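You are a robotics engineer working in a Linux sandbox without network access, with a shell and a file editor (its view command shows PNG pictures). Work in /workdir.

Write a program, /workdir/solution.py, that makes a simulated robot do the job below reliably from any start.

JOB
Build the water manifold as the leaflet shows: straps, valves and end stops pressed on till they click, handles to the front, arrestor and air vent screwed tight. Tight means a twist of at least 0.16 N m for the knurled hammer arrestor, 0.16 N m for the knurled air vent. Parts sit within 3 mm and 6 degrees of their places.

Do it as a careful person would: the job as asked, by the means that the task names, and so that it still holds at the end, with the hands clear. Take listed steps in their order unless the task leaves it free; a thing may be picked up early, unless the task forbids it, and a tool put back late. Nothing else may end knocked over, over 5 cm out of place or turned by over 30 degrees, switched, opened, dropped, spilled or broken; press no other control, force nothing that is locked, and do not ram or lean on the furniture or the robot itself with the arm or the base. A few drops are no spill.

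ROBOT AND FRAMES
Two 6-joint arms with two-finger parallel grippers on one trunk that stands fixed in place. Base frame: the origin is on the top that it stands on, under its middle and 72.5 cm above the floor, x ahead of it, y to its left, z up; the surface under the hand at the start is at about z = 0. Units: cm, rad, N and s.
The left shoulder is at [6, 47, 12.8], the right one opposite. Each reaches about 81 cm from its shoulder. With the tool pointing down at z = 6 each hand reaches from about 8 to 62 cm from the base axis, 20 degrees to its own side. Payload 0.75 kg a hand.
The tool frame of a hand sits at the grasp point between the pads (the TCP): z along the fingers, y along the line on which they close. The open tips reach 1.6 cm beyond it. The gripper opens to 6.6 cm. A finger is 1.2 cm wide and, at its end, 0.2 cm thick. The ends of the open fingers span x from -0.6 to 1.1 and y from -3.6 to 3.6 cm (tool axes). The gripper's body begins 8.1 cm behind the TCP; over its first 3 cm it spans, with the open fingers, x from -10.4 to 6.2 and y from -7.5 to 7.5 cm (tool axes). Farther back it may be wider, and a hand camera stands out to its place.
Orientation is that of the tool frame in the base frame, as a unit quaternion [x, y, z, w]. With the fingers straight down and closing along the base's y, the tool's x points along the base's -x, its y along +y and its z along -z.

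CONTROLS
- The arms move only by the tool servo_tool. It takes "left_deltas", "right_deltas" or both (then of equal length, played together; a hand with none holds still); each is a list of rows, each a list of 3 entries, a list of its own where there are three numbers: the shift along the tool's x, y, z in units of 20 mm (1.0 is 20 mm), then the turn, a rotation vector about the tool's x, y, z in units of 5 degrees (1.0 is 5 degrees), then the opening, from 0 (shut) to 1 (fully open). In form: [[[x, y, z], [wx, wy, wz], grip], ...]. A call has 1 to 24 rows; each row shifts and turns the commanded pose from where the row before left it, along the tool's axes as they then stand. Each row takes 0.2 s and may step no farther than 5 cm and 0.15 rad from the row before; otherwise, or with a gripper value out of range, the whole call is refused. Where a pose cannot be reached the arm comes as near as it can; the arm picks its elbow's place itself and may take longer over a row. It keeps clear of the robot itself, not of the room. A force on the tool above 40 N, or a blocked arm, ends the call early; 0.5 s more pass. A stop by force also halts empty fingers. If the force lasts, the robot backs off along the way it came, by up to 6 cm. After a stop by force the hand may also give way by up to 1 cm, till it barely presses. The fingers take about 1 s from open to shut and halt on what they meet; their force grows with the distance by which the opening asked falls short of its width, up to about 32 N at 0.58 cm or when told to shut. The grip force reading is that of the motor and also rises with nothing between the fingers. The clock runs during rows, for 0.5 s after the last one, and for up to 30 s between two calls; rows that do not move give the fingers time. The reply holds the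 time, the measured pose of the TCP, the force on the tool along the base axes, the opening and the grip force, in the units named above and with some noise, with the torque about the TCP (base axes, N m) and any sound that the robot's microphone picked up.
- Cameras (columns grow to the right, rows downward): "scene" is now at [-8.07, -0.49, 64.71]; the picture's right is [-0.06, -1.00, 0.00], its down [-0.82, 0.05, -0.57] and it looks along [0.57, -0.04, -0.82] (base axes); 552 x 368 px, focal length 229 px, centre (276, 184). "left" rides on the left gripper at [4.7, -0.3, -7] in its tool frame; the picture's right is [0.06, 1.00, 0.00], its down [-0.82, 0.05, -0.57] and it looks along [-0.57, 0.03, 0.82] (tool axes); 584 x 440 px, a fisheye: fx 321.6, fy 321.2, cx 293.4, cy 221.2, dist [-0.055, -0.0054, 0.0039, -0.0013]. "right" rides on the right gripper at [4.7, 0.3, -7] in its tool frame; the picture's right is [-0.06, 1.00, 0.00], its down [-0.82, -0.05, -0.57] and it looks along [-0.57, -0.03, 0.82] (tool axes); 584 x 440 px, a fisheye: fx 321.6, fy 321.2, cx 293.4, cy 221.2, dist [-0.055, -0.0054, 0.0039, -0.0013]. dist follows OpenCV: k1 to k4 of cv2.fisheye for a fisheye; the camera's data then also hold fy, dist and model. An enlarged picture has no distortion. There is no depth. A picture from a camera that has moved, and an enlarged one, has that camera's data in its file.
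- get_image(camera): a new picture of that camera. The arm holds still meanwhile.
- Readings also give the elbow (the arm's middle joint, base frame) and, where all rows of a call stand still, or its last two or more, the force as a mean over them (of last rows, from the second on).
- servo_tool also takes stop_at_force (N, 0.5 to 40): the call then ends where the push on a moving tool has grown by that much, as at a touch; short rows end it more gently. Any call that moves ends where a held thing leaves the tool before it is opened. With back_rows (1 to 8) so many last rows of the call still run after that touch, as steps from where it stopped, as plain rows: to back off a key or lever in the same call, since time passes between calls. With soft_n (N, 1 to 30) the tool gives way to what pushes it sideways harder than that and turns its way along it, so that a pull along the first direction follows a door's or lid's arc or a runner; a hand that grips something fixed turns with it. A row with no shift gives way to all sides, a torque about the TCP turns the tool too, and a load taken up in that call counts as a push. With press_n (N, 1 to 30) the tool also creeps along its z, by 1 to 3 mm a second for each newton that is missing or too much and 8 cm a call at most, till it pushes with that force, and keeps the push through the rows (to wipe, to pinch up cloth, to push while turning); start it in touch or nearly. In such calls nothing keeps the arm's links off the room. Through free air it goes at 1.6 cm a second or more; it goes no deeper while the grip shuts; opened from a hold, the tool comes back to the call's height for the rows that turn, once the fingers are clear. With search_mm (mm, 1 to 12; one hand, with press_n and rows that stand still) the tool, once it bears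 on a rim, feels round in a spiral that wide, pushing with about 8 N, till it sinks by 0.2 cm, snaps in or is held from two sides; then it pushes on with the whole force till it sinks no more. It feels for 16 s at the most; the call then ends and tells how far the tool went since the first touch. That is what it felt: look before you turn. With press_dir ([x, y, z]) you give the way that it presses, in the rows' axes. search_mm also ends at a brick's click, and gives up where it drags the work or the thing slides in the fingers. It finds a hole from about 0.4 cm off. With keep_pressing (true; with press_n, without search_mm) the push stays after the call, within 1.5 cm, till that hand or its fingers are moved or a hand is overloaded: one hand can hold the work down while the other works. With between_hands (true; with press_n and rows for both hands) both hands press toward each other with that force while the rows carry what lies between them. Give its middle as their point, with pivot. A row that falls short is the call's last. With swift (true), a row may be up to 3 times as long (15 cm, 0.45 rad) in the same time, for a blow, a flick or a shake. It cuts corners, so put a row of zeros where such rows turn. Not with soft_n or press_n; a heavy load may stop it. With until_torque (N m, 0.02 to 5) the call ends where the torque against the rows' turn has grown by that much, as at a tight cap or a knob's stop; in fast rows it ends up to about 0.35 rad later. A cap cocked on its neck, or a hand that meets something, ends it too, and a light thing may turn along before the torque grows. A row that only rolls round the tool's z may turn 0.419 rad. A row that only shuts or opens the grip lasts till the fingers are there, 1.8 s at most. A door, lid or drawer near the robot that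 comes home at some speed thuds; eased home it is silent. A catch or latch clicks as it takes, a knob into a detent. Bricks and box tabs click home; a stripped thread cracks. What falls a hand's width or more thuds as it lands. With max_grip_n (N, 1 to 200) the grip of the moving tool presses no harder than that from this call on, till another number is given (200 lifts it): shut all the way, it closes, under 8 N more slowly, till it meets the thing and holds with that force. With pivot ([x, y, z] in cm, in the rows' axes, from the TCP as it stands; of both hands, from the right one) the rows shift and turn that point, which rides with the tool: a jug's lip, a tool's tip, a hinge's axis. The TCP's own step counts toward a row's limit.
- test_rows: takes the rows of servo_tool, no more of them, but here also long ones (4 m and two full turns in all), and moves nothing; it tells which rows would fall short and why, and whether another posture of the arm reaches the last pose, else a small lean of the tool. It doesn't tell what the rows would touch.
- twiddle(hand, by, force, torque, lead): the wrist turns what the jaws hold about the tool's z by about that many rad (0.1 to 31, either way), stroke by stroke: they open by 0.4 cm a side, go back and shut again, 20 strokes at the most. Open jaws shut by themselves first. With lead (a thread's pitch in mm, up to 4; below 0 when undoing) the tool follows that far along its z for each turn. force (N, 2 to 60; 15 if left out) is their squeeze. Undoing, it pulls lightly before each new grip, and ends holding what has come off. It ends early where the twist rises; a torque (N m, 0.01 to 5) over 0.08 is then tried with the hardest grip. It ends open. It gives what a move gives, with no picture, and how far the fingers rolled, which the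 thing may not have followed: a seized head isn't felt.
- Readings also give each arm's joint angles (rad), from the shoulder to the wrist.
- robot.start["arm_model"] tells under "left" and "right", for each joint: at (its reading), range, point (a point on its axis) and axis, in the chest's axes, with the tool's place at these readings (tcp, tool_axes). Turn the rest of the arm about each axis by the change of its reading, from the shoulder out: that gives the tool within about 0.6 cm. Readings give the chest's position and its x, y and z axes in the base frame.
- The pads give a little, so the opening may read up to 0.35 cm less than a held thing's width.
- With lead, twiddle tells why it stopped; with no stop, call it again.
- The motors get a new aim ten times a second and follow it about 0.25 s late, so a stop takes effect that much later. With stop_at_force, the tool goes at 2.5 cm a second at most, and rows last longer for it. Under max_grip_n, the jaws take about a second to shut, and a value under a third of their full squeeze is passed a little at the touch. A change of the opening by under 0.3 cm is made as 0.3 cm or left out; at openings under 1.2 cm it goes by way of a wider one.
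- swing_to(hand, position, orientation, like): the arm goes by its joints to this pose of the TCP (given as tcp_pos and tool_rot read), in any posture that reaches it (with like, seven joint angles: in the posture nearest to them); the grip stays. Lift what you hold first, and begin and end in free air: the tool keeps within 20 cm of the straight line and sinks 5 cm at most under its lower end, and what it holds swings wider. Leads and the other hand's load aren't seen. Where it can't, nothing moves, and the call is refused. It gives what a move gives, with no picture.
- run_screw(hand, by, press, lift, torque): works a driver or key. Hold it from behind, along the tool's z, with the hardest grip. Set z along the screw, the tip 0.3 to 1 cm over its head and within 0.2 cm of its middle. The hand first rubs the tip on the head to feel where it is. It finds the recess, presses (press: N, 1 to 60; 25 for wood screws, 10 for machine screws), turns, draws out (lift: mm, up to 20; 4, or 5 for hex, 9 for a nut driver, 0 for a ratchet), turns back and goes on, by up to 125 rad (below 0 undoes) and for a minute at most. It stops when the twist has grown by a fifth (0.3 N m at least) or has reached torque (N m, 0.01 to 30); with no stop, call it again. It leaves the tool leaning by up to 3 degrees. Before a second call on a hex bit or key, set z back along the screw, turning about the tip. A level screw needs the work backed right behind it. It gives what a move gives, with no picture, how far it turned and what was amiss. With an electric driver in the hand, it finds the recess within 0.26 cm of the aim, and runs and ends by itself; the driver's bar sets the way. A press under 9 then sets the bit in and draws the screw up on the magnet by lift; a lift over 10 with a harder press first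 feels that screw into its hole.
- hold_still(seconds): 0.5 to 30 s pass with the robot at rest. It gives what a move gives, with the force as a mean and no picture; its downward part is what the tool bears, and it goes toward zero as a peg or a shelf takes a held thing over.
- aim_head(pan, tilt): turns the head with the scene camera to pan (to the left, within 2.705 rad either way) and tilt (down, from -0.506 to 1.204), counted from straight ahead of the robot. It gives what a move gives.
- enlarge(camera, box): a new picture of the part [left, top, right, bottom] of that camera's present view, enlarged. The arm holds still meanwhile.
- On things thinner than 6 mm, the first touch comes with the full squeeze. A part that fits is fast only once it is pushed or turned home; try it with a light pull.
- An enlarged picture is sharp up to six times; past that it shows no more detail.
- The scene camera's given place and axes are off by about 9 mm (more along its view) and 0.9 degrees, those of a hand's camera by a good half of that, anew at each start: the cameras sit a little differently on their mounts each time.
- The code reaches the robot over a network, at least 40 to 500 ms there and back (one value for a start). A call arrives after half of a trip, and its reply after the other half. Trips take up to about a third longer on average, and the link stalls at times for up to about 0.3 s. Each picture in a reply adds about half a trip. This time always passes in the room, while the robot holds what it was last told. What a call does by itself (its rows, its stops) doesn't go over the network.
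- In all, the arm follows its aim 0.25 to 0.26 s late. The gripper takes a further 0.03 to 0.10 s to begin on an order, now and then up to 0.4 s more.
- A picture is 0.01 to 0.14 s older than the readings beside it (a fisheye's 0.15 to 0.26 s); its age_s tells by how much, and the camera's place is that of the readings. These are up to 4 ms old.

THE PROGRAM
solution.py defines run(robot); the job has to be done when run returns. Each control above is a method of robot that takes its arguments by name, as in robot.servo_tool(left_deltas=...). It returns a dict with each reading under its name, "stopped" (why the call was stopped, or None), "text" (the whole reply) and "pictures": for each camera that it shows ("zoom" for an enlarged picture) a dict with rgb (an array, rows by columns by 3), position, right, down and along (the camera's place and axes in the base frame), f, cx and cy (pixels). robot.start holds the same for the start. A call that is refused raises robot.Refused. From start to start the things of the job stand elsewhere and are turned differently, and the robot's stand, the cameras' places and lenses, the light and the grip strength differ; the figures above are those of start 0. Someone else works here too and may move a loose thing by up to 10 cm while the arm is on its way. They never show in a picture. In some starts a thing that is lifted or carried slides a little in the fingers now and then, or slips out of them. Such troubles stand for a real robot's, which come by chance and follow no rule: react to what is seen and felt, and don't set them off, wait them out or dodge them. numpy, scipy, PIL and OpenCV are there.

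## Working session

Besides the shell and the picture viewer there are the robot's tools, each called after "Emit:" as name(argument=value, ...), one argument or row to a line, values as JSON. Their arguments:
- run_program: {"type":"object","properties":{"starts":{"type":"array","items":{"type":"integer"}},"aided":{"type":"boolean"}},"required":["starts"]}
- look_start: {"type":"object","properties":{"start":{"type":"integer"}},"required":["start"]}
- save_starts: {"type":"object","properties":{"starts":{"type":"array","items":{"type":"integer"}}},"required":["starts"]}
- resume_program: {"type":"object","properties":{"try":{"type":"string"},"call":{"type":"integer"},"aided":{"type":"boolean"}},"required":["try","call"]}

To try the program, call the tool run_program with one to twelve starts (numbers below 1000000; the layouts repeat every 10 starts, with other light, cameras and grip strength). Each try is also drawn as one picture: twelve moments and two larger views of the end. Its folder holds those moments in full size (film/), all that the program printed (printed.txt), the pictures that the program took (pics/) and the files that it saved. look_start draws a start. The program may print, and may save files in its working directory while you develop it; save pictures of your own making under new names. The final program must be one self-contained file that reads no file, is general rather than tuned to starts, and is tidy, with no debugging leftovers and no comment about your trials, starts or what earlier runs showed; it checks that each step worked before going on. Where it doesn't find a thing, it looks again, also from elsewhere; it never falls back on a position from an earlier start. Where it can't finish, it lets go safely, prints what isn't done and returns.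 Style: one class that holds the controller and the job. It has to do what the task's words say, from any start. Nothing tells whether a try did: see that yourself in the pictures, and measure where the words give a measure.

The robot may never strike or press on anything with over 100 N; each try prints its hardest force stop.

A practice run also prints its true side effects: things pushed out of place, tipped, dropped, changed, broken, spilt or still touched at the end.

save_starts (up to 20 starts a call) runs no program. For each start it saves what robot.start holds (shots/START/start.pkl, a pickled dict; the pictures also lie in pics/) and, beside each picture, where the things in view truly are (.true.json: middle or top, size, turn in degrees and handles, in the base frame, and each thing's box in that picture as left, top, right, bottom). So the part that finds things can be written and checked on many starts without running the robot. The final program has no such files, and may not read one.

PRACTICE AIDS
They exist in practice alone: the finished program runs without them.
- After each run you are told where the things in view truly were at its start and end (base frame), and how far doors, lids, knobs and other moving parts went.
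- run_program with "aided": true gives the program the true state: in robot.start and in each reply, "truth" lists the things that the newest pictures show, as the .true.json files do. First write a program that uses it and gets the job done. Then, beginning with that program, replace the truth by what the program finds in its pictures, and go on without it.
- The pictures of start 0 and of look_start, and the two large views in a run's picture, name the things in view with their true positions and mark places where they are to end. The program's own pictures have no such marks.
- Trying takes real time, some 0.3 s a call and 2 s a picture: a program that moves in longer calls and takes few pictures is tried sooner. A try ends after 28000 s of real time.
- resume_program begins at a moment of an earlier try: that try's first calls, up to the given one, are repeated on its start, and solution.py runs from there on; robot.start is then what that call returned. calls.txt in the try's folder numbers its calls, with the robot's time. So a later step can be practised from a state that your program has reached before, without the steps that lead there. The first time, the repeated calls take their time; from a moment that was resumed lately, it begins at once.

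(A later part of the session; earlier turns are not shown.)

```bash
cd /workdir && cat src/40_arm* src/50_belief*
```

```text
# ---------------------------------------------------------------- arm kinematics

JOINTS = [0, 1, 3, 4, 5, 6]


def make_chain(model, chest):
    """Link lengths, and the signs that turn readings into angles about z, y, y, z, y, z of the upright arm."""
    at, points = np.array(model['at'])[JOINTS], np.array(model['point'])[JOINTS] + chest
    axes = unit(np.array(model['axis'])[JOINTS])
    rot, upright, links = np.eye(3), [], []
    for j, end in enumerate([*points[1:], np.array(model['tcp']) + chest]):
        upright.append(rot.T @ axes[j])
        rot = exp_rot(axes[j] * at[j]) @ rot
        links.append(rot.T @ (end - points[j]))
    sign = np.sign((np.array(upright) * [Z, Y, Y, Z, Y, Z]).sum(1))
    return Record(sign=sign, shoulder=points[1], upper=links[1] * (1, 0, 1), fore=links[2][2] + links[3][2],
                  hand=links[4][2] + links[5][2], zero=np.zeros(6),
                  limits=np.sort(np.array(model['range'])[JOINTS] * sign[:, None], axis=1))


def spins(axis, angles):
    i, j = (0, 1) if axis == 'z' else (2, 0)
    out = np.zeros(np.shape(angles) + (3, 3))
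    out[..., 3 - i - j, 3 - i - j] = 1
    out[..., i, i] = out[..., j, j] = np.cos(angles)
    out[..., j, i] = np.sin(angles)
    out[..., i, j] = -out[..., j, i]
    return out


def forward(chain, q):
    """For joint angles (or an array of them): the tool's pose, the joints' places and their axes."""
    frames = list(itertools.accumulate((spins(a, q[..., j]) for j, a in enumerate('zyyzyz')), np.matmul))
    elbow = chain.shoulder + frames[1] @ chain.upper
    wrist = elbow + frames[2][..., 2] * chain.fore
    tool = np.zeros(q.shape[:-1] + (4, 4))
    tool[..., :3, :3], tool[..., :3, 3], tool[..., 3, 3] = frames[5], wrist + frames[5][..., 2] * chain.hand, 1
    shoulder = np.broadcast_to(chain.shoulder, elbow.shape)
    return (tool, np.stack([shoulder, shoulder, elbow, wrist, wrist, wrist], -2),
            np.stack([f[..., 2 if a == 'z' else 1] for f, a in zip(frames, 'zyyzyz')], -2))


def jacobian(chain, q, point=None):
    """The twist of a point that rides on the tool (the TCP if none is given) per radian of each joint."""
    tool, places, axes = forward(chain, q)
    return np.c_[np.cross(axes, (tool[:3, 3] if point is None else point) - places), axes].T


def inverse(chain, tool, near=None):
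    """Joint angles for a tool pose, elbow up, with the wrist as in `near`; None if it is out of reach."""
    reach = tool[:3, 3] - tool[:3, 2] * chain.hand - chain.shoulder
    upper, span = np.linalg.norm(chain.upper), np.linalg.norm(reach)
    bend = (span ** 2 - upper ** 2 - chain.fore ** 2) / (2 * upper * chain.fore)
    if abs(bend) > 1:
        return None
    bend, crank = math.acos(bend), math.atan2(chain.upper[0], chain.upper[2])
    lean = math.acos(reach[2] / span) - math.atan2(chain.fore * math.sin(bend), upper + chain.fore * math.cos(bend))
    waist = heading(reach)
    rest = (spins('z', waist) @ spins('y', lean + bend)).T @ tool[:3, :3]
    q = np.array([waist, lean - crank, bend + crank, math.atan2(rest[1, 2], rest[0, 2]),
                  math.acos(np.clip(rest[2, 2], -1, 1)), math.atan2(rest[2, 1], -rest[2, 0])])
    if near is None:
        return q
    other = np.r_[q[:3], q[3] + math.pi, -q[4], q[5] + math.pi]
    return min((near + wrap(option - near) for option in (q, other)), key=lambda o: np.abs(o - near).sum())


# ---------------------------------------------------------------- the robot's own shape

def finger_solid(side):
    """The wedge at the end is exact and can be matched; the frame behind it is only enclosed."""
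    return solid(block(BLACK, (-1.53, 1.7), (side * 0.39, side * 2.0), (-2.5, 1.6), ((-0.11, 0.89), (0, side * 0.16))),
                 block(OPAQUE, (-2.4, 3.5), (side * 0.2, side * 2.7), (-5.5, -2.45),
                       ((-1.6, 1.85), (side * 0.3, side * 2.1))),
                 block(OPAQUE, (-2.7, 3.5), (side * 0.2, side * 2.7), (-8.1, -5.5)))


FINGERS = {side: finger_solid(side) for side in (1, -1)}
PALM = solid(block(OPAQUE, (-2.7, 2.7), (-7.5, 7.5), (-11.6, -8.1)), block(OPAQUE, (-4.2, 4.2), (-4.2, 4.2), (-24, -10)),
             block(OPAQUE, (-11.2, -3), (-2.6, 2.6), (-15.2, -9.8)))
LENS = solid(block(OPAQUE, (2.7, 6.3), (-1.4, 1.4), (-9, -6.7)))
UPPER_ARM = solid(block(OPAQUE, (-4, 4), (-5, 5), (-4, 33)), block(OPAQUE, (-4, 10), (-5, 5), (25, 34)))
FOREARM = solid(block(OPAQUE, (-4.2, 4.2), (-4.2, 4.2), (-4, 33)))
PEDESTAL = solid(lathe(OPAQUE, [(0, 12), (2.5, 12), (6, 7), (17, 7)]), block(OPAQUE, (-26, 0), (-8, 8), (0, 4)))
MAST = solid(lathe(OPAQUE, [(0, 6), (2, 6), (7, 3.5)]),
             block(OPAQUE, (-4, 3), (-2.8, 2.8), (0, 50), ((-19, -12.5), (-2.2, 2.2))))


def hand_shape(tool, width):
    """The solids of a hand, with their poses."""
    return [*[(shape, tool @ pose(Y * side * width / 2)) for side, shape in FINGERS.items()], (PALM, tool), (LENS, tool)]


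def arm_shape(chain, q, width):
    tool, places, _ = forward(chain, q)
    return [*hand_shape(tool, width), (UPPER_ARM, pose(places[1], spins('z', q[0]) @ spins('y', q[1]))),
            (FOREARM, pose(places[2], spins('z', q[0]) @ spins('y', q[1] + q[2])))]


# ---------------------------------------------------------------- what is believed about the scene
# Parts, cameras and hands form a tree of bodies. One covariance matrix covers the errors of all
# their poses and of the arms' readings, and every picture updates them together.

ARM_OFFSET, ARM_SLACK, ARM_FLEX, ARM_STAND = slice(0, 6), slice(6, 12), slice(12, 18), slice(18, 21)
SLACK = np.array([2, 2.5, 3, 4, 4, 4]) * 1e-3
ARM_DOUBT = np.r_[0.028, 0.028, 0.028, 0.07, 0.04, 0.04, SLACK, 1e-4, 0.015, 0.015, 0.015, 0.015, 1e-4, [0.15] * 3]


def add_body(belief, doubt, **fields):
    size = len(belief.cov)
    belief.cov = np.pad(belief.cov, (0, len(doubt)))
    belief.cov[size:, size:] = np.diag(np.square(doubt))
    belief.bodies.append(Record(**{'parent': None, 'chain': None, **fields}, slot=slice(size, size + len(doubt))))
    return belief.bodies[-1]


def located(body):
    if body.chain:
        return forward(body.chain, true_angles(body, body.q))[0]
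    return body.local if body.parent is None else located(body.parent) @ body.local


def middle_of(body):
    return apply(located(body), body.solid.bounds.mean(0))


def rides_on(body, other):
    return body is other or body.parent is not None and rides_on(body.parent, other)


def leverage(chain, q):
    """How much the hand's weight loads each joint, about 1 at a middle reach."""
    return jacobian(chain, q, apply(forward(chain, q)[0], -10 * Z))[2] / -30


def true_angles(arm, q):
    return q + arm.error[ARM_OFFSET] + arm.error[ARM_SLACK] + arm.error[ARM_FLEX] * leverage(arm.chain, q)


def angles_as_read(arm, q):
    guess = 2 * q - true_angles(arm, q)
    return guess + q - true_angles(arm, guess)


def sensitivity(belief, body):
    """How a body moves, as a twist about the origin, with each entry of the state."""
    out = np.zeros((6, len(belief.cov))) if body.parent is None else sensitivity(belief, body.parent)
    if body.chain:
        rates = jacobian(body.chain, true_angles(body, body.q), np.zeros(3))
        out[:, body.slot] = np.c_[rates, rates, rates * leverage(body.chain, body.q), np.eye(6, 3)]
    elif body.slot.stop > body.slot.start:
        out[:, body.slot] = adjoint(located(body))
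    return out


def correct(belief, change):
    for body in belief.bodies:
        mine = change[body.slot]
        if body.chain:
            body.error = body.error + mine
            body.chain = Record(**{**vars(body.chain), 'shoulder': body.chain.shoulder + mine[ARM_STAND],
                                   'zero': body.error[ARM_OFFSET]})
        elif mine.any():
            body.local = body.local @ pose(mine[:3], exp_rot(mine[3:]))


def loosen(belief, body, doubt, frame=None):
    """Adds doubt about a body's pose: three shifts and three turns in a frame, or else about its middle."""
    at = located(body)
    rates = adjoint(inv(at) @ (pose(middle_of(body)) if frame is None else frame))
    belief.cov[body.slot, body.slot] += rates @ np.diag(np.square(doubt)) @ rates.T


def attach(belief, body, parent, at, doubt, frame=None):
    """Starts afresh with a body at a pose, riding on a parent (None: on the table)."""
    body.parent, body.local = parent, at if parent is None else inv(located(parent)) @ at
    belief.cov[body.slot], belief.cov[:, body.slot] = 0, 0
    loosen(belief, body, doubt, frame)


def memo(belief):
    """A copy of all that matching a picture may change."""
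    return belief.cov.copy(), [(body, dict(vars(body))) for body in belief.bodies]


def recall(belief, saved):
    belief.cov = saved[0].copy()
    for body, fields in saved[1]:
        vars(body).update(fields)


def arm_moved(belief, arm, q):
    """Takes in new joint readings; what was learnt about the joints' slack fades with the way gone."""
    keep = math.exp(-np.linalg.norm(q - arm.q) / 0.8)
    slack = np.arange(arm.slot.start, arm.slot.stop)[ARM_SLACK]
    arm.q = q
    arm.error[ARM_SLACK] *= keep
    belief.cov[slack] *= keep
    belief.cov[:, slack] *= keep
    belief.cov[slack, slack] += (1 - keep ** 2) * SLACK ** 2


def edge_model(belief, view, camera, shown, others, wanted):
    """The edges of the wanted bodies in a view, and how many pixels they move with each entry of the state."""
    view.pose = located(camera)
    world = compose([(body.solid, located(body)) for body in shown] + others)
    edges = visible_edges(view, world, [k for k, body in enumerate(shown) if body in wanted])
    gradient = edge_gradient(view, edges)
    twists = np.c_[gradient, np.cross(edges.point, gradient)]
    edges.rates = np.zeros((len(twists), len(belief.cov)))
    of_camera = sensitivity(belief, camera)
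    for k in np.unique(edges.owner):
        edges.rates[edges.owner == k] = twists[edges.owner == k] @ (sensitivity(belief, shown[k]) - of_camera)
    return edges


def posterior(cov, rates, weight, target):
    """The change of state, and the gain matrix, that best brings rates @ change to the target."""
    used = np.flatnonzero(np.abs(rates).max(0, initial=0) > 1e-6)
    rates = rates[:, used]
    information = (rates.T * weight) @ rates
    gain = cov[:, used] @ np.linalg.inv(np.eye(len(used)) + information @ cov[np.ix_(used, used)])
    return gain @ (rates.T @ (weight * target)), cov - gain @ information @ cov[used]


def matched_share(across, weight, matched):
    """How well some edge points matched: midway between their share overall and in the worst direction."""
    angles = np.arange(12) * math.pi / 12
    weights = (across @ [np.cos(angles), np.sin(angles)]) ** 4 * weight[:, None]
    overall = (weight @ matched) / max(weight.sum(), 1)
    return (overall + ((matched @ weights + 3 * overall) / (weights.sum(0) + 3)).min()) / 2


def register(belief, view, camera, shown, others, wanted, rough=(), guess=0):
    """Matches the wanted bodies to a view, starting from a guessed change of state, and corrects the belief.
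    The groups of bodies in `rough` are first sought by their colours alone.
    Returns, for each shown body, how many edge points show and how well they matched."""
    total, hints = np.zeros(len(belief.cov)) + guess, []
    correct(belief, total)
    for group in rough:
        edges = edge_model(belief, view, camera, shown, others, group)
        if len(edges.point) > 10:
            doubt = np.sqrt(((edges.rates @ belief.cov) * edges.rates).sum(1))
            shift = best_shift(view, edges, int(np.clip(3.5 * np.percentile(doubt, 80), 9, 120)))
            hints.append((edges.rates, np.full(len(doubt), 0.3 / len(doubt)), edges.across @ shift + edges.rates @ total))
            change = posterior(belief.cov, *map(np.concatenate, zip(*hints)))[0]
            correct(belief, change - total)
            total = change
    reach = None
    while reach is None or reach > 4:
        edges = edge_model(belief, view, camera, shown, others, wanted)
        if not len(edges.point):
            correct(belief, -total)
            return np.zeros((2, len(shown)))
        doubt = np.sqrt(np.maximum(((edges.rates @ belief.cov) * edges.rates).sum(1), 0))
        reach = int(np.clip(3 * np.percentile(doubt, 97), 7, 30) if reach is None else max(reach * 0.5, 4))
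        place, merit = edge_candidates(view, edges, reach)
        change = total
        for blur in np.geomspace(reach / 2, max(reach / 5, 1), 5):
            blur = np.clip(1.5 * doubt, 1, blur)[:, None]
            pull, weight = soft_match(place, merit, edges.rates @ (change - total), blur)
            change, cov = posterior(belief.cov, edges.rates, weight * edges.weight / (1.5 + blur[:, 0]) ** 2,
                                    pull + edges.rates @ change)
        matched = soft_match(place, merit, edges.rates @ (change - total), 1.5)[1]
        correct(belief, change - total)
        total = change
    belief.cov = (cov + cov.T) / 2
    return np.array([(edges.weight[own].sum(), matched_share(edges.across[own], edges.weight[own], matched[own]))
                     for own in edges.owner == np.arange(len(shown))[:, None]]).T
```

```bash
cd /workdir && cat src/55_plan* src/60_control*
```

```text
# ---------------------------------------------------------------- reach and room

DOWN = pose(rot=np.diag([-1.0, 1, -1]))
OPEN = 6.6
WAIST = 1.325  # when its first joint reads more than this, an arm meets the stand
GUARD = [(x, side * y, z) for side in (1, -1)  # points of the hand that the robot keeps away from its pedestal
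         for x, y, z in ((0, 3.3, 0.3), (1.8, 5.4, -5.5), (-1.8, 5.6, -5.5), (-9.6, 1.2, -12), (4.2, 1, -10))]


def parking(chain):
    return pose((34, math.copysign(50, chain.shoulder[1]), 28)) @ DOWN


def within(points, low, high):
    """For each box, given by two corners, which of the points lie in it."""
    inside = True
    for k in range(3):
        inside = inside & (points[:, k] > low[..., k, None]) & (points[:, k] < high[..., k, None])
    return inside


def clearance(items, points, floor=0):
    """The least room that solids made of blocks leave to some points and to the table."""
    world = compose(items)
    margin = np.where(world.material[:-1] == OPAQUE, 0.3, 0)
    room = world.blocks[..., 2].min(1) - margin - floor
    low, high = world.blocks.min(1) - 2, world.blocks.max(1) + 2
    points = points[within(points, low.min(0), high.max(0))]
    piece, point = np.nonzero(within(points, low, high))
    gaps = (np.einsum('kfc,kc->kf', world.normal[piece], points[point]) - world.level[piece]).max(1)
    return min(room.min(), (gaps - margin[piece]).min(initial=2))


def room_at(chain, q, width, points, load=None):
    """The clearance of the hand and forearm in a posture, and of the box around a part that it carries."""
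    *hand, _, forearm = arm_shape(chain, q, width)
    if load:
        box = Record(blocks=load.solid.bounds[None], cones=np.zeros((0, 9)), materials=np.array([BLACK]))
        hand.append((box, hand[-1][1] @ load.local))
    return clearance([*hand, forearm], points)


def ease(chain, q):
    """How far a posture keeps from the joints' limits, a straight elbow or wrist and the robot's body (rad)."""
    if q is None:
        return -1.0
    both = np.array([q, q - chain.zero])
    least = min((both - chain.limits[:, 0]).min(), (chain.limits[:, 1] - both).min(), q[2] - 0.4, q[4] - 0.2,
                3 * (WAIST - abs(both[1, 0])))
    if least > 0 and q[2] > 1.9:
        x, y, z = (apply(forward(chain, both[1])[0], GUARD) - chain.shoulder * (1, 1, 0)).T
        least = min(least, (np.hypot(x, y) - np.interp(z, (6, 13, 17), (13.8, 11.5, 6))).min() / 10)
    return least


def raised(chain, q, height):
    """A posture with the hand so much higher, and as much nearer to the shoulder as that takes."""
    tool = forward(chain, q)[0]
    inward = unit((chain.shoulder - tool[:3, 3]) * (1, 1, 0))
    for way in np.arange(0, 2 * height, 0.5):
        found = inverse(chain, pose(Z * height + inward * way) @ tool)
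        if ease(chain, found) >= min(ease(chain, q), 0.05):
            return found
    return q


def paced(chain, postures, stride):
    """Postures along a way, one for each row: `stride` cm apart, and closer at both ends."""
    postures = np.array(postures)
    fine = np.concatenate([np.linspace(a, b, 12, endpoint=False) for a, b in zip(postures, postures[1:])] + [postures[-1:]])
    tools = forward(chain, fine)[0]
    gone = np.r_[0, np.cumsum([max(np.linalg.norm(twist[:3]) / stride, np.linalg.norm(twist[3:]) / 0.11, 1e-6)
                               for twist in map(offset, tools[1:], tools)])]
    count = int(gone[-1]) + 3
    speeds = np.minimum(np.minimum(np.arange(1, count + 1) / 2, np.arange(count, 0, -1) / 3), 1)
    marks = np.cumsum(speeds) / speeds.sum() * gone[-1]
    return np.array([np.interp(marks, gone, joint) for joint in fine.T]).T


def awkwardness(chain, tool, width, points, lift):
    """How hard it is for a hand to work at a pose, to lift it and to draw back from it; inf if it cannot."""
    postures = []
    for at in (tool, lifted(tool, lift), tool @ pose(-Z * 5)):
        postures.append(inverse(chain, at))
        if ease(chain, postures[-1]) < 0.03:
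            return np.inf
    room = room_at(chain, postures[0], width, points)
    if room >= 0.15:
        room = min(room + 0.3, *(room_at(chain, q, width, points) for q in postures[1:]))
    if room < 0.15:
        return np.inf
    cramped = 4 * max(0.3 - min(ease(chain, q) for q in postures), 0) + 2 * max(0.9 - room, 0)
    return cramped + 0.1 * abs(postures[0][3]) + 0.05 * abs(postures[0][5])


def grasp_pose(point, yaw, tilt, depth):
    """The tool's pose in a part's frame: a point of the part lies between the pads, `depth` beyond the TCP."""
    return pose(point) @ turned(Z, yaw) @ turned(Y, -tilt) @ DOWN @ pose((-0.3 * depth, 0, -depth))


# ---------------------------------------------------------------- the leaflet's plan

def handling(holds, entry, force, **others):
    """How a kind of part is held and fitted.

    holds: the points at which it can be gripped, each with its width there and the number of directions around it;
    spare ones serve only to carry it. These, the depths and the tilts of the grasp come with the best first.
    turns: in how many headings it looks the same. entry: how high over its place it meets its seat.
    force: how hard it is pressed."""
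    usual = dict(turns=24, depths=(0.3, 1), tilts=(20, 10, 0, 30, -10, 35), spare=[], clicks=False, screwed=False,
                 both_ends=False, slim=True)
    return Record(**{**usual, **others}, holds=holds, entry=entry, force=force)


def round_holds(width, *heights):
    return [((0, 0, height), width, 24) for height in heights]


ANY_TILT = (20, 10, 30, 0, 40, -10, 50, -20, -30, 55, -45, 60, -50, 70)
HANDLING = {
    'bar': handling([((0, 0, 2.1), 2.56, 2), ((0, 0, 3.9), 1.54, 24)], 1.2, 6, turns=1, slim=False,
                    tilts=(0, 10, 20, -10, 30, -20, 40)),
    'strap': handling([((0, 0, 1.5), 2.38, 2)], 1.3, 26, turns=2, slim=False, tilts=(10, 0, 20, -10, 30, -20),
                      spare=[((x, 0, 1.5), 2.38, 2) for x in (3, -3, 5.5, -5.5)], clicks=True),
    'vent': handling(round_holds(3.56, 4.6, 5.3), 1.3, 6, tilts=(0,), depths=(0,), screwed=True),
    'arrestor': handling(round_holds(2.66, 7.5, 6), 1.3, 6, tilts=(0,), depths=(0,), screwed=True),
    'valve': handling(round_holds(2.68, 4.4, 5.3, 5.7), 2.2, 26, turns=1, clicks=True, both_ends=True),
    'stop': handling(round_holds(2.66, 1.8, 2.4), 2.2, 26, clicks=True),
    'pipe': handling(round_holds(1.54, 5.5, 7, 8), 2.2, 12, tilts=ANY_TILT[:10], both_ends=True)}


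def handling_of(thing):
    return HANDLING[thing.name.split()[-1]]


def make_seat(name, base, at):
    """A place for a part: on the part in another seat, or else on the table."""
    return Record(name=name, base=base, at=at, part=None, fast=False, done=False, turnings=0)


def place_of(seat):
    return seat.at if seat.base is None else located(seat.base.part) @ seat.at


def leaflet_seats():
    """All seats, in the order of the leaflet's steps."""
    def port(name, bar, number, height=2.55):
        return make_seat(name, bar, pose(((number - 3) * PORT_PITCH, 0, height)))

    board = make_seat('board', None, pose())
    blue = make_seat('blue bar', board, pose((0, BAR_ROW, 2.9)))
    red = make_seat('red bar', board, pose((0, -BAR_ROW, 2.9)))
    straps = [make_seat('strap', board, pose((x, 0, 5.5)) @ turned(Z, math.pi / 2)) for x in (POST_X, -POST_X)]
    blue_valves = [port('blue valve', blue, number) for number in (4, 3, 2, 1)]
    red_valves = [port('red valve', red, number) for number in (1, 2)]
    return [board, blue, red, *straps, port('vent', red, 5, 2.7), port('arrestor', blue, 5, 2.7),
            *blue_valves, *red_valves, port('end stop', red, 3), port('end stop', red, 4),
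            *[make_seat('blue pipe', valve, pose(Z * 3.95)) for valve in blue_valves],
            *[make_seat('red pipe', valve, pose(Z * 3.95)) for valve in red_valves[::-1]]]


# ---------------------------------------------------------------- the controller and the job

ON_TABLE = np.array([1, 1, 0.02, 0.004, 0.004, 0.15])
WIDE = (100, 0, 484, 330)  # the part of a hand camera's picture that is enlarged
TIGHT = 0.3  # N m, well over what is asked


class Setback(Exception):
    """A step did not go as planned and has to be taken anew."""


class ManifoldBuilder:
    def __init__(self, robot):
        self.robot = robot
        self.belief = Record(cov=np.zeros((0, 0)), bodies=[])
        self.parts, self.seats, self.refuted = [], leaflet_seats(), []
        self.clicked, self.stale, self.board_shift, self.edges = False, False, np.zeros(3), None
        self.arms = [self.new_arm(side, robot.start) for side in ('left', 'right')]
        self.fixtures = [(MAST, pose())] + [(PEDESTAL, pose(arm.chain.shoulder * (1, 1, 0))) for arm in self.arms]
        self.head = add_body(self.belief, np.zeros(6), local=pose())
        self.scene = add_body(self.belief, [0.5, 0.5, 0.9] + [0.012] * 3, name='scene', parent=self.head, local=pose(),
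                              tint=None, gain=1)
        self.take_in(robot.start)

    def new_arm(self, side, start):
        chain = make_chain(start['arm_model'][side], np.array(start['chest position']))
        q = np.array(start[f'{side}_joint angles'])[JOINTS] * chain.sign
        arm = add_body(self.belief, ARM_DOUBT, side=side, nominal=chain, chain=chain, q=q,
                       error=np.zeros(len(ARM_DOUBT)), play=np.zeros((2, 6)), grip=OPEN, command=None, parked=False,
                       load=None, span=0, origin=None)
        mount = inv(forward(chain, q)[0]) @ camera_pose(start['pictures'][side])
        arm.camera = add_body(self.belief, [0.35] * 3 + [0.006] * 3, name=side, parent=arm, local=mount,
                              tint=None, gain=1)
        arm.fingers = [add_body(self.belief, [], name='finger', parent=arm, local=pose(), solid=shape)
                       for shape in FINGERS.values()]
        return arm

    # ------------------------------------------------------------ moving

    def call(self, control, **arguments):
        try:
            reply = getattr(self.robot, control)(**arguments)
        except self.robot.Refused as refusal:
            raise Setback(f'{control} was refused: {refusal}') from refusal
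        if 't' in reply:
            self.take_in(reply)
        self.clicked |= any(sound in str(reply.get('heard')) for sound in ('snap', 'click'))
        return reply

    def take_in(self, reading):
        for arm in self.arms:
            q = np.array(reading[f'{arm.side}_joint angles'])[JOINTS] * arm.nominal.sign
            rates = jacobian(arm.nominal, q)[:3]
            finer = reading[f'{arm.side}_tcp_pos'] - forward(arm.nominal, q)[0][:3, 3]
            arm_moved(self.belief, arm, q + rates.T @ np.linalg.solve(rates @ rates.T + 100 * np.eye(3), finer))
            arm.width, arm.twist = reading[f'{arm.side}_width'], reading[f'{arm.side}_ft_torque'][2]
            for finger, side in zip(arm.fingers, FINGERS):
                finger.local = pose(Y * side * arm.width / 2)

    def lead(self, arm, q, direction):
        """How far the command must lead each joint, against weight and friction, to move it in a direction."""
        load = leverage(arm.chain, q) * (0, 1, 1, 0, 0, 0)
        friction = np.maximum(0.005 + np.abs(load) * (0, 0.006, 0.003, 0, 0, 0) + arm.play[1], 0.002)
        return arm.play[0] - 0.011 * load + direction * friction

    def anchor(self, arm):
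        """Commands the hand to stay where it is, which ends a push and makes the commanded pose known again."""
        here, home = arm.q + self.lead(arm, arm.q, 0), inverse(arm.nominal, parking(arm.nominal))
        for share in (0, 0.004, 0.015, 0.04, 0.1):
            aim = here + share * (home - here)
            arm.command = forward(arm.nominal, aim)[0]
            with contextlib.suppress(Setback):
                self.call('swing_to', hand=arm.side, position=arm.command[:3, 3].tolist(),
                          orientation=Rotation.from_matrix(arm.command[:3, :3]).as_quat().tolist(),
                          like=np.insert(aim * arm.chain.sign, 2, 0).tolist())
                return
        raise Setback(f'the {arm.side} arm is stuck')

    def send(self, arm, commands, **options):
        """Plays commanded poses as rows. Returns whether they were stopped."""
        rows = []
        for command in commands:
            step = offset(inv(arm.command) @ command, pose())
            most = 0.4 if np.abs(step[:5]).max() < 1e-9 else 0.145
            count = int(max(np.linalg.norm(step[:3]) / 4.5, np.linalg.norm(step[3:]) / most)) + 1
            for k in range(count):
                shift = exp_rot(-step[3:] * k / count) @ step[:3] / count
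                rows.append([(shift / 2).round(7).tolist(), (step[3:] / count / (5 * DEG)).round(7).tolist(),
                             arm.grip / OPEN])
            arm.command = command
        arm.parked = False
        for first in range(0, len(rows), 24):
            reply = self.call('servo_tool', **{f'{arm.side}_deltas': rows[first:first + 24]}, **options)
            if reply['stopped'] or 'out of reach' in reply['text']:
                self.anchor(arm)
                return True
        return False

    def follow(self, arm, postures):
        """Takes the arm through true postures, allowing for the play of its joints and learning it."""
        if any(q is None for q in postures):
            raise Setback('out of reach')
        at, commands = arm.q, []
        for q in postures:
            q = angles_as_read(arm, q)
            moving = np.abs(q - at) > 0.0007
            direction = np.sign(q - at) * moving
            at = np.where(moving, q, at)
            commands.append(forward(arm.nominal, at + self.lead(arm, at, direction))[0])
        if self.send(arm, commands + commands[-1:]):
            raise Setback('the arm was stopped on its way')
        missed = np.clip(at - arm.q, -0.02, 0.02) * moving
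        arm.play += [0.65 * missed, 0.3 * missed * direction]

    def settle(self, arm, tool, within, points=(0, 0, 0)):
        """Corrects the arm until points that ride on the tool are where that pose would put them, above all sideways."""
        for attempt in range(9):
            error = (apply(located(arm), points) - apply(tool, points)) * (1, 1, 0.4)
            if np.linalg.norm(error, axis=-1).max() < (within * (1 + attempt / 8) if attempt < 7 else 0.35):
                return
            self.follow(arm, [inverse(arm.chain, tool)])
        raise Setback('the hand does not get to its place')

    def glide(self, arm, tool):
        """Moves the hand along a straight line, as far as it reaches."""
        start = located(arm)
        way = offset(tool, start)
        postures = [inverse(arm.chain, nudged(start, way * k)) for k in np.linspace(0, 1, 5)]
        postures = list(itertools.takewhile(lambda q: q is not None, postures))
        if len(postures) < 3:
            raise Setback('out of reach')
        self.follow(arm, paced(arm.chain, postures, 1.5))

    def obstacles(self, *without):
        things = [(part.solid, located(part)) for part in self.parts if part not in without]
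        return np.asfortranarray(np.concatenate([apply(at, shape.skin) for shape, at in things + self.fixtures]))

    def travel(self, arm, tool):
        """Takes the hand to a pose, as high over the things on the table as need be. The other one makes way."""
        for other in self.arms:
            if other is not arm and not other.parked and other.command is not None:
                self.park(other)
        self.swing(arm, tool)

    def swing(self, arm, tool):
        start, goal = true_angles(arm, arm.q), inverse(arm.chain, tool)
        if goal is None:
            raise Setback('out of reach')
        points, best = self.obstacles(arm.load), (-np.inf, None)
        width = arm.width if arm.load else max(arm.width, arm.grip)
        ends = [room_at(arm.chain, q, width, points, arm.load) for q in (start, goal)]
        for height in (0, 3, 6, 10, 15, 21):
            way = paced(arm.chain, [start, raised(arm.chain, start, height), raised(arm.chain, goal, height), goal], 1.5)
            steps = np.arange(len(way))
            needed = np.minimum(1.9, np.minimum(ends[0] + 0.25 * steps, ends[1] + 0.25 * steps[::-1]) - 0.3)
            spare = min(room_at(arm.chain, q, width, points, arm.load) - need for q, need in zip(way, needed))
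            best = max(best, (spare, way), key=lambda item: item[0])
            if spare >= 0:
                break
        self.follow(arm, paced(arm.chain, [start, *best[1]], 3.5))

    def park(self, arm):
        if not arm.parked:
            self.swing(arm, parking(arm.chain))
            arm.parked = True

    def set_grip(self, arm, width):
        arm.grip = min(width, OPEN)
        self.send(arm, [arm.command] * (3 if width else 4))

    def roll(self, arm, angle, step=0.39, **options):
        """Turns the last joint alone. Returns whether it was stopped."""
        count = math.ceil(abs(angle) / step) or 1
        return self.send(arm, [arm.command @ turned(Z, angle * (k + 1) / count) for k in range(count)], **options)

    def press(self, arm, force, rows, **options):
        """Pushes straight down. The push lasts until the arm is anchored."""
        down = located(arm)[:3, :3].T @ -Z
        self.send(arm, [arm.command] * rows, press_n=force, press_dir=down.tolist(), **options)
```

```bash
cd /workdir && cat src/70_sense*
```

```text
    # ------------------------------------------------------------ looking

    def picture(self, camera, box=None):
        if box is None:
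            return self.call('get_image', camera=camera)['pictures'][camera]
        return self.call('enlarge', camera=camera, box=[int(v) for v in box])['pictures']['zoom']

    def hand_view(self, arm):
        return balanced(make_view(self.picture(arm.side, WIDE), located(arm.camera)), arm.camera)

    def panorama(self):
        """A sharp view of the whole work area from the head."""
        whole = self.picture('scene')
        self.head.local = camera_pose(whole)
        corners = project(make_view(whole, self.head.local), [(-6, 40, 0), (-6, -40, 0), (58, 45, 10), (58, -45, 10)])
        low, high = np.maximum(corners.min(0), 0), np.minimum(corners.max(0), whole['rgb'].shape[1::-1])
        spans = [((a, (a + b) / 2 + 2), ((a + b) / 2 - 2, b)) for a, b in zip(low, high)]
        tiles = [self.picture('scene', (xs[0], ys[0], xs[1], ys[1])) for xs, ys in itertools.product(*spans)]
        return balanced(make_view(mosaic(whole, tiles), located(self.scene)), self.scene)

    def hiding(self, camera):
        """The parts of the robot that may stand in a camera's way."""
        return self.fixtures + [item for arm in self.arms if arm.camera is not camera
                                for item in arm_shape(arm.chain, true_angles(arm, arm.q), arm.width)]

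    def shown(self, camera):
        return self.parts + (camera.parent.fingers if camera.parent.chain else [])

    def canvas(self, view, camera, without=()):
        things = [(body.solid, located(body)) for body in self.shown(camera) if body not in without]
        return make_canvas(view, self.hiding(camera) + things)

    def match(self, view, camera, rough=(), guess=0):
        """Brings the belief into line with a view; notes for each part how much shows and how well it matched."""
        shown = self.shown(camera)
        wanted = [body for body in shown if body.name != 'leaflet' or camera is self.scene]
        counts, shares = register(self.belief, view, camera, shown, self.hiding(camera), wanted, rough, guess)
        for body, count, share in zip(shown, counts, shares):
            body.seen, body.fit = count, share
        view.pose = located(camera)

    def family(self, part):
        return [other for other in self.parts if rides_on(other, part)]

    def agreement(self, part=None):
        """How well a part with all that it bears, or else all parts, matched the last view; 1 if too little showed."""
        family = self.family(part) if part else self.parts
        seen = sum(other.seen for other in family)
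        return sum(other.seen * other.fit for other in family) / seen if seen > 12 else 1.0

    def orient(self, view, arm):
        """Matches a view of a hand's camera that may be far from where it is read, from several first guesses."""
        before, best = memo(self.belief), (-1, None)
        guesses = np.zeros((12, len(self.belief.cov)))
        guesses[1:, arm.slot] = np.random.default_rng(0).multivariate_normal(0 * ARM_DOUBT, before[0][arm.slot, arm.slot], 11)
        for guess in guesses:
            recall(self.belief, before)
            self.match(view, arm.camera, [arm.fingers, self.parts], guess)
            best = max(best, (self.agreement() % 1, memo(self.belief)), key=lambda item: item[0])
            if best[0] > 0.56:
                break
        recall(self.belief, best[1])

    def unsettle(self, part, shift):
        """Allows for a part having slid by about so much, in the fingers or on what it stands on."""
        if part.parent in self.arms:
            loosen(self.belief, part, (shift, 0.02, shift, 0.005, shift / 4, 0.01), located(part.parent))
        else:
            size = np.ptp(part.solid.bounds, axis=0).max()
            loosen(self.belief, part, (shift, shift, 0.01, 0.002, 0.002, 2 * shift / size))

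    def look(self, arm, *needed):
        """Matches a new picture of a hand's camera. The load and the needed parts are also sought farther off;
        it is a setback if they are not found, the load only on its way to a needed part."""
        view = self.hand_view(arm)
        needed = [part for part in (arm.load, *needed) if part]
        for part in needed:
            self.unsettle(part, 0.15 if part is arm.load else 0.04)
        before = memo(self.belief)
        self.match(view, arm.camera)
        for part in needed:
            score, after = self.agreement(part), memo(self.belief)
            if score < 0.9:
                recall(self.belief, before)
                self.unsettle(part, 0.8)
                self.match(view, arm.camera, [self.family(part)])
                if not score + 0.08 < self.agreement(part) < 1:
                    recall(self.belief, after)
        for part in needed if needed != [arm.load] else ():
            if self.agreement(part) < (0.3 if part is arm.load else 0.42):
                recall(self.belief, before)
                if part is not arm.load and part.name != 'board':
                    self.refute(part)
                    self.seek(view, arm.camera)
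                raise Setback(f'the {part.name} is not where it was thought to be')
        self.stale |= any(part.seen > 25 and part.fit < 0.2 for part in self.loose())

    # ------------------------------------------------------------ finding the parts

    @property
    def board(self):
        return self.seats[0].part

    def missing(self):
        stock = Counter([seat.name for seat in self.seats] + ['rack', 'leaflet'])
        return list((stock - Counter(part.name for part in self.parts)).elements())

    def add_part(self, name, at, parent, doubt):
        part = add_body(self.belief, np.zeros(6), name=name, solid=KINDS[name].solid, local=at, seen=0, fit=0)
        attach(self.belief, part, parent, at, doubt)
        self.parts.append(part)
        return part

    def forget(self, part):
        for other in self.family(part):
            self.parts.remove(other)
        for seat in self.seats:
            if seat.part not in self.parts:
                seat.part, seat.fast, seat.done = None, False, False
        for arm in self.arms:
            if arm.load is part:
                arm.load = None

    def refute(self, part):
        self.refuted.append(middle_of(part))
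        self.forget(part)

    def seek(self, view, camera):
        """Searches a view for the parts that are missing, the large ones first."""
        def possible(points, level):
            if level:
                return (np.abs(apply(inv(located(self.board)), points)[..., :2]) < (18, 8.5)).all(-1)
            x, (far, wide) = points[..., 0], (100, 30) if 'leaflet' in names else (66, 52)
            allowed = (x > -12) & (x < far) & (np.abs(points[..., 1]) < wide)
            return allowed * np.where((x > self.edges[0]) & (x < self.edges[1]), 1, 0.4)

        for group in (['board'], ['blue bar', 'red bar', 'rack'], ['leaflet'], HANDLING):
            names = [name for name in self.missing() if name in group or name.split()[-1] in group]
            if not names:
                continue
            canvas, known = self.canvas(view, camera), list(self.parts)
            standing = [(part.solid, located(part)) for part in known if part.name not in ('board', 'leaflet')]
            for name, at in search(canvas, names, possible, (0, 1.8) if self.refuted and self.board else (0,), standing):
                middle = apply(at, KINDS[name].solid.bounds.mean(0))
                if camera is self.scene and any(np.linalg.norm(middle - spot) < 1.2 for spot in self.refuted):
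                    continue
                part = self.add_part(name, at, None, ON_TABLE * (0.5 if group is HANDLING else 1.5))
                if name == 'board':
                    self.seats[0].part, self.seats[0].done = part, True
                if name == 'rack':
                    self.fill_rack(canvas, part)
            self.match(view, camera)

    def fill_rack(self, canvas, rack):
        """Tells which pipe stands in which hole."""
        options = [(gain_of(canvas, KINDS[name].solid, located(rack) @ hole), name, k)
                   for name in ('blue pipe', 'red pipe') for k, hole in enumerate(HOLES)]
        taken = set()
        for gain, name, k in sorted(options, reverse=True):
            if gain > 0 and k not in taken and name in self.missing():
                self.add_part(name, located(rack) @ HOLES[k], rack, (0.05, 0.05, 0.02, 0.01, 0.01, 0))
                taken.add(k)

    def refind_board(self, view):
        """Finds the board, with all that is on it, near where it stood."""
        board, family = self.board, self.family(self.board)
        world = compose([(part.solid, inv(located(board)) @ located(part)) for part in family])
        whole = kind(make_solid(world.blocks, world.cones, world.material[:-1]), WOOD,
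                     (turned(Z, heading(located(board)[:3, 0]) - 45 * DEG), 90))
        canvas = self.canvas(view, self.scene, family)
        at = proposals(canvas, whole, project(canvas, middle_of(board)).astype(int), 0)
        if at:
            attach(self.belief, board, None, at[0], ON_TABLE)
            self.match(view, self.scene)

    def drop_absent(self, least):
        """Gives up the loose parts that matched the last view badly."""
        fast = [seat.part for seat in self.seats if seat.done] + [arm.load for arm in self.arms]
        for part in list(self.parts):
            if part in self.parts and part not in fast and self.agreement(part) < least:
                self.forget(part)

    def survey(self):
        """Checks with the head's camera that all is where it is thought to be, and searches for what is not."""
        view = self.panorama()
        if self.parts:
            self.match(view, self.scene)
        else:
            self.edges = table_top(view)
        if self.board and self.agreement(self.board) < 0.35:
            self.refind_board(view)
        self.drop_absent(0.33)
        self.seek(view, self.scene)
        self.stale = False

    def inspect(self, arm, tool):
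        """Looks over the table from a pose of a hand, for parts that have gone and for those that are missing."""
        self.travel(arm, tool)
        view = self.hand_view(arm)
        self.orient(view, arm)
        if self.agreement() > 0.45:
            self.drop_absent(0.3)
            self.seek(view, arm.camera)

    def viewpoint(self, arm, target, bearing):
        """A tool pose from which a hand's camera looks down at a point, as nearly as it can from that bearing."""
        points = self.obstacles()
        for turn, slant in itertools.product((0, 45, -45, 90, -90, 135, -135, 180), (15, 30)):
            camera = pose(target) @ turned(Z, bearing + turn * DEG) @ turned(Y, -slant * DEG) @ pose(Z * 33)
            tool = camera @ pose(rot=np.c_[Y, X, -Z]) @ inv(arm.camera.local)
            q = inverse(arm.chain, tool)
            if ease(arm.chain, q) > 0.1 and room_at(arm.chain, q, OPEN, points) > 1.9:
                return tool
        return None

    def hunt(self, name):
        """Looks for a missing part with the hands' cameras, all over the table and from two sides."""
        last = self.refuted[-1] if self.refuted else np.array([10, 0, 0])
        spots = [np.array([x, y, 0.0]) for x in (10, 28, 46) for y in (-32, -11, 11, 32)]
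        spots.sort(key=lambda spot: np.linalg.norm(spot - last))
        for bearing, spot in itertools.product((0, math.pi), [last * (1, 1, 0)] + spots):
            if name not in self.missing():
                return
            arm = self.arms[int(spot[1] < 0)]
            tool = self.viewpoint(arm, spot, bearing)
            if tool is not None and not arm.load:
                arm.grip = OPEN
                self.inspect(arm, tool)

    def calibrate(self, arm):
        """Lets a hand's camera see the table from two places, which shows how the arm's readings are off."""
        side = math.copysign(1, arm.chain.shoulder[1])
        arm.grip = OPEN
        self.inspect(arm, pose((22, side * 14, 23)) @ turned(Z, -side * 50 * DEG) @ DOWN)
        arm.grip = 3.6
        self.inspect(arm, pose((24, side * 26, 18)) @ turned(Z, -side * 20 * DEG) @ turned(Y, -20 * DEG) @ DOWN)
```

```bash
cd /workdir && sed -n 1,235p src/80_job.py
```

```text
    # ------------------------------------------------------------ planning

    def grasps(self, part, starts, without=(), **limits):
        """Yields the ways in which a hand can take a part from some poses, in the order of the grasp's price."""
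        how, around = Record(**{**vars(handling_of(part)), **limits}), self.obstacles(part, *without)
        options = sorted((0.12 * k + 0.3 * n + 0.8 * (depth > 0.5) + 1.5 * (hold[1] < how.holds[0][1]) + 1.5 * (gap < 1),
                          tilt, hold, depth, gap) for k, tilt in enumerate(how.tilts) for n, hold in enumerate(how.holds)
                         for depth in how.depths for gap in (1.8, 0.9))
        for (price, tilt, (point, width, count), depth, gap), start in itertools.product(options, starts):
            yaws = np.arange(count) * 2 * math.pi / count
            if abs(start[2, 2]) < 0.5 and count > 2:
                yaws = heading(-start[2]) + np.radians([0, 180, 10, -10, 190, 170])
            for grasp in (grasp_pose(point, yaw, tilt * DEG, depth) for yaw in yaws):
                room = clearance(hand_shape(grasp, width + 0.8), part.solid.skin, -np.inf)
                handle_hidden = 'valve' in part.name and grasp[1, 0] > 0
                for arm in self.arms if room > 0.15 else ():
                    cost = price + max(0.4 - room, 0) + 0.8 * handle_hidden
                    cost += awkwardness(arm.chain, start @ grasp, width + gap - 0.4, around, 3.5)
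                    if cost < np.inf:
                        yield Record(price=price, cost=cost, arm=arm, part=part, start=start, grasp=grasp,
                                     point=point, width=width, gap=gap)

    def any_grasps(self, part, without=()):
        """The same for a part that only has to be carried."""
        how = handling_of(part)
        return self.grasps(part, self.ways_up(part), without, tilts=ANY_TILT, depths=(0.3, 1), holds=how.holds + how.spare)

    def plan(self, part, grasps, goals, entry, bound=np.inf):
        """The best of the grasps, with the best of the goals to take the part to; None if there is no such move."""
        best, around, known = None, self.obstacles(part), {}
        for move in itertools.takewhile(lambda move: move.price < bound, grasps):
            for goal in goals if move.cost < bound else ():
                tool = goal @ move.grasp
                key = (move.arm, *np.round(tool[:3].ravel(), 2))
                if key not in known:
                    known[key] = awkwardness(move.arm.chain, tool, move.width + 0.8, around, entry + 2)
                if move.cost + known[key] < bound:
                    bound = move.cost + known[key]
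                    best = Record(**{**vars(move), 'cost': bound}, goal=goal)
        return best

    def plan_fitting(self, part, starts, place, bound=np.inf):
        how = handling_of(part)
        return self.plan(part, self.grasps(part, starts), spun(part.solid, place, how.turns), how.entry, bound)

    def ways_up(self, part):
        """The poses that a part may be taken to have: a lying valve or pipe can go on with either end."""
        at = located(part)
        if handling_of(part).both_ends and abs(at[2, 2]) < 0.5:
            return [at, at @ pose(Z * part.solid.bounds[:, 2].max()) @ turned(Y, math.pi)]
        return [at]

    def free_spots(self, part, ample=5):
        """Poses in which a part could stand on the table with room around it, the nearest first."""
        others = cKDTree(self.obstacles(part)[:, :2])
        facing, here = turned(Z, heading(located(self.board)[:3, 0])), middle_of(part)
        spots = []
        for x, y in itertools.product(range(14, 55, 3), range(-36, 37, 3)):
            at = pose((x, y, 0)) @ facing
            room = others.query(apply(at, part.solid.skin[::5])[:, :2])[0].min()
            if room > 2:
                spots.append((np.linalg.norm(at[:3, 3] - here) - 6 * min(room, ample), at))
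        chosen = []
        for _, at in sorted(spots, key=lambda spot: spot[0]):
            if all(np.linalg.norm(at[:3, 3] - other[:3, 3]) > 8 for other in chosen):
                chosen.append(at)
        return chosen

    def plan_detour(self, part, place=None, shun=None):
        """A move that stands a part on a free spot of the table: one from which it can go on to a place,
        or one far from a part to shun."""
        grasps = list(self.any_grasps(part))
        spots = [at for at in self.free_spots(part) if not shun or np.linalg.norm(at[:3, 3] - middle_of(shun)) > 16]
        for spot in spots[:12] if grasps else ():
            goals = spun(part.solid, spot, 24 if handling_of(part).slim else 2)
            while move := self.plan(part, grasps, goals, 1):
                if place is None or self.plan_fitting(part, [move.goal], place):
                    return move
                goals = [at for at in goals if at[:3, 0] @ move.goal[:3, 0] < 0.5 and handling_of(part).turns < 3]
        return None

    def plan_clearing(self, part):
        """A move that takes away a loose neighbour which keeps the hands from a part."""
        near = sorted((other for other in self.loose() if other is not part),
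                      key=lambda other: np.linalg.norm(middle_of(other) - middle_of(part)))
        for count in range(1, 7):
            if any(self.any_grasps(part, near[:count])):
                return next(filter(None, (self.plan_detour(other, shun=part) for other in near[:count][::-1])), None)
        return None

    def plan_shunt(self, part):
        """A move that lays a lying part where a hand can stand it up."""
        at = located(part)
        if at[2, 2] > 0.5:
            return None
        grasps = list(self.grasps(part, self.ways_up(part), tilts=(90, 75, -75, 60, -60), depths=(0.6, 1)))
        for spot in self.free_spots(part, 9)[:8] if grasps else ():
            there = pose((spot[:3, 3] - middle_of(part)) * (1, 1, 0)) @ grasps[0].start
            goals = [goal for goal in spun(part.solid, there, 12)
                     if any(move.cost < 1.6 for move in self.grasps(part, [goal], tilts=(55, -50), depths=(1,)))]
            if move := self.plan(part, [move for move in grasps if move.start is grasps[0].start], goals, 1):
                return move
        return None

    def best_turn(self, arm, places, lift):
        """Of some places for its load, the one that a hand reaches best; or None."""
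        around = self.obstacles(arm.load)
        costs = [awkwardness(arm.chain, at @ inv(arm.load.local), arm.width + 0.8, around, lift) for at in places]
        return places[np.argmin(costs)] if min(costs) < np.inf else None

    # ------------------------------------------------------------ handling

    def grasp(self, move):
        """Brings the hand to a part and shuts it on it."""
        arm, part = move.arm, move.part
        needed = [other for other in (part.parent, part) if other and not rides_on(other, self.board)] or [self.board]
        arm.grip, arm.span = min(move.width + move.gap, OPEN), move.width
        self.travel(arm, located(part) @ move.grasp @ pose(-Z * 5))
        self.look(arm, *needed)
        self.glide(arm, located(part) @ move.grasp)
        self.look(arm, *needed)
        self.shut_on(arm, part, move.grasp)

    def shut_on(self, arm, part, grasp):
        self.settle(arm, located(part) @ grasp, 0.12)
        self.set_grip(arm, 0)
        if not -0.5 < arm.width - arm.span < 0.25:
            if part in self.loose():
                self.refute(part)
            raise Setback(f'the grip missed the {part.name}')

    def pick(self, move):
        arm, part = move.arm, move.part
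        if not np.allclose(move.start, located(part), atol=0.5):
            attach(self.belief, part, None, move.start, ON_TABLE * 0.3)
        self.grasp(move)
        tool, arm.origin = located(arm), located(part)
        held = inv(tool) @ located(part)
        centred = pose(-Y * apply(held, move.point)[1]) @ held
        attach(self.belief, part, arm, tool @ centred, (0.1, 0.05, 0.1, 0.012, 0.02, 0.02), tool)
        arm.load = part
        self.glide(arm, lifted(tool, 4))
        self.check_load(arm)
        self.look(arm)

    def check_load(self, arm):
        if arm.load and arm.width < arm.span - 0.7:
            name = arm.load.name
            self.refute(arm.load)
            raise Setback(f'the {name} has left the fingers')

    def lower(self, arm, place, entry, *needed):
        """Brings the load straight over a place, which may ride on a part, and down to its entry."""
        part = arm.load

        def tool_at(height):
            return lifted(place(), height) @ inv(part.local)

        self.travel(arm, tool_at(entry + 3))
        self.check_load(arm)
        self.look(arm, *needed)
        self.glide(arm, tool_at(entry + 0.7))
        self.look(arm, *needed)
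        foot = part.solid.bounds[::2] * (1, 1, 0)
        self.settle(arm, tool_at(entry + 0.45), 0.14 if 'bar' in part.name else 0.09, apply(part.local, foot))
        for height in np.arange(entry + 0.1, 0.2 if 'bar' in part.name else entry - 0.1, -0.3):
            self.follow(arm, [inverse(arm.chain, tool_at(height))])

    def height_over(self, arm, place):
        return (located(arm) @ arm.load.local)[2, 3] - place[2, 3]

    def release(self, arm):
        self.anchor(arm)
        self.set_grip(arm, max(arm.width, arm.span) + 1)

    def withdraw(self, arm):
        self.glide(arm, located(arm) @ pose(-Z * 5))

    def put_down(self, arm, *wished):
        """Sets the load on the table: where wished, or else on a free spot, or else where it was taken from."""
        part = arm.load
        spots = (spun(part.solid, spot, 24 if handling_of(part).slim else 2) for spot in self.free_spots(part))
        options = (self.best_turn(arm, places, 3) for places in itertools.chain([wished] * len(wished), spots))
        place = next((at for at in options if at is not None), wished[0] if wished else arm.origin)
        self.lower(arm, lambda: place, 0.3)
        self.press(arm, 3, 6)
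        self.check_load(arm)
        attach(self.belief, part, None, pose((located(part) - place)[:3, 3] * (1, 1, 0)) @ place, ON_TABLE * 0.3)
        arm.load = None
        self.release(arm)
        self.withdraw(arm)
        self.look(arm, part)

    def make_reachable(self, part, seat):
        """Slides the board a few cm by its back bar if a hand could hardly work straight over a seat."""
        board, bar, here = self.board, self.seats[1].part, located(self.board)
        others = cKDTree(self.obstacles(*self.family(board))[:, :2])
        rim = apply(here, board.solid.skin)[:, :2]

        def effort(shift):
            board.local = pose(shift) @ here
            cost = min((move.cost for move in self.grasps(part, [place_of(seat)])), default=np.inf)
            board.local = here
            return cost + 0.1 * np.linalg.norm(shift)

        shifts = [np.array([x, y, 0]) for x, y in itertools.product((1.5, 2.5, 3.3, 4), (0, -1, 1))]
        shifts = [shift for shift in shifts if np.linalg.norm(self.board_shift + shift) < 4.2 and
                  others.query(rim + shift[:2])[0].min() > min(0.6, others.query(rim)[0].min() - 0.1)]
        if effort(np.zeros(3)) < 0.9 or not shifts:
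            return
        shift = min(shifts, key=effort)
        move = self.plan_fitting(bar, [located(bar)], pose(shift) @ located(bar))
        if move is None or effort(shift) >= effort(np.zeros(3)):
            return
        self.grasp(move)
        arm, start, gone = move.arm, located(move.arm), np.zeros(3)
        for _ in range(int(np.linalg.norm(shift) / 0.6) + 5):
            if (shift - gone) @ unit(shift) < 0.2 or self.send(arm, [pose(unit(shift - gone) * 0.6) @ arm.command] * 2):
                break
            gone = offset(located(arm), start)[:3] * (1, 1, 0)
        self.board_shift = self.board_shift + gone
        attach(self.belief, board, None, pose(gone) @ located(board), ON_TABLE * 0.4)
        self.release(arm)
        self.withdraw(arm)
        self.look(arm, board)

    # ------------------------------------------------------------ fitting the parts

    def loose(self):
        seated = [seat.part for seat in self.seats]
        return [part for part in self.parts if part not in seated and part.name.split()[-1] in HANDLING]

    def fetch(self, seat):
        """Takes a part for a seat into a hand. One that cannot go straight there is first set down elsewhere."""
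```

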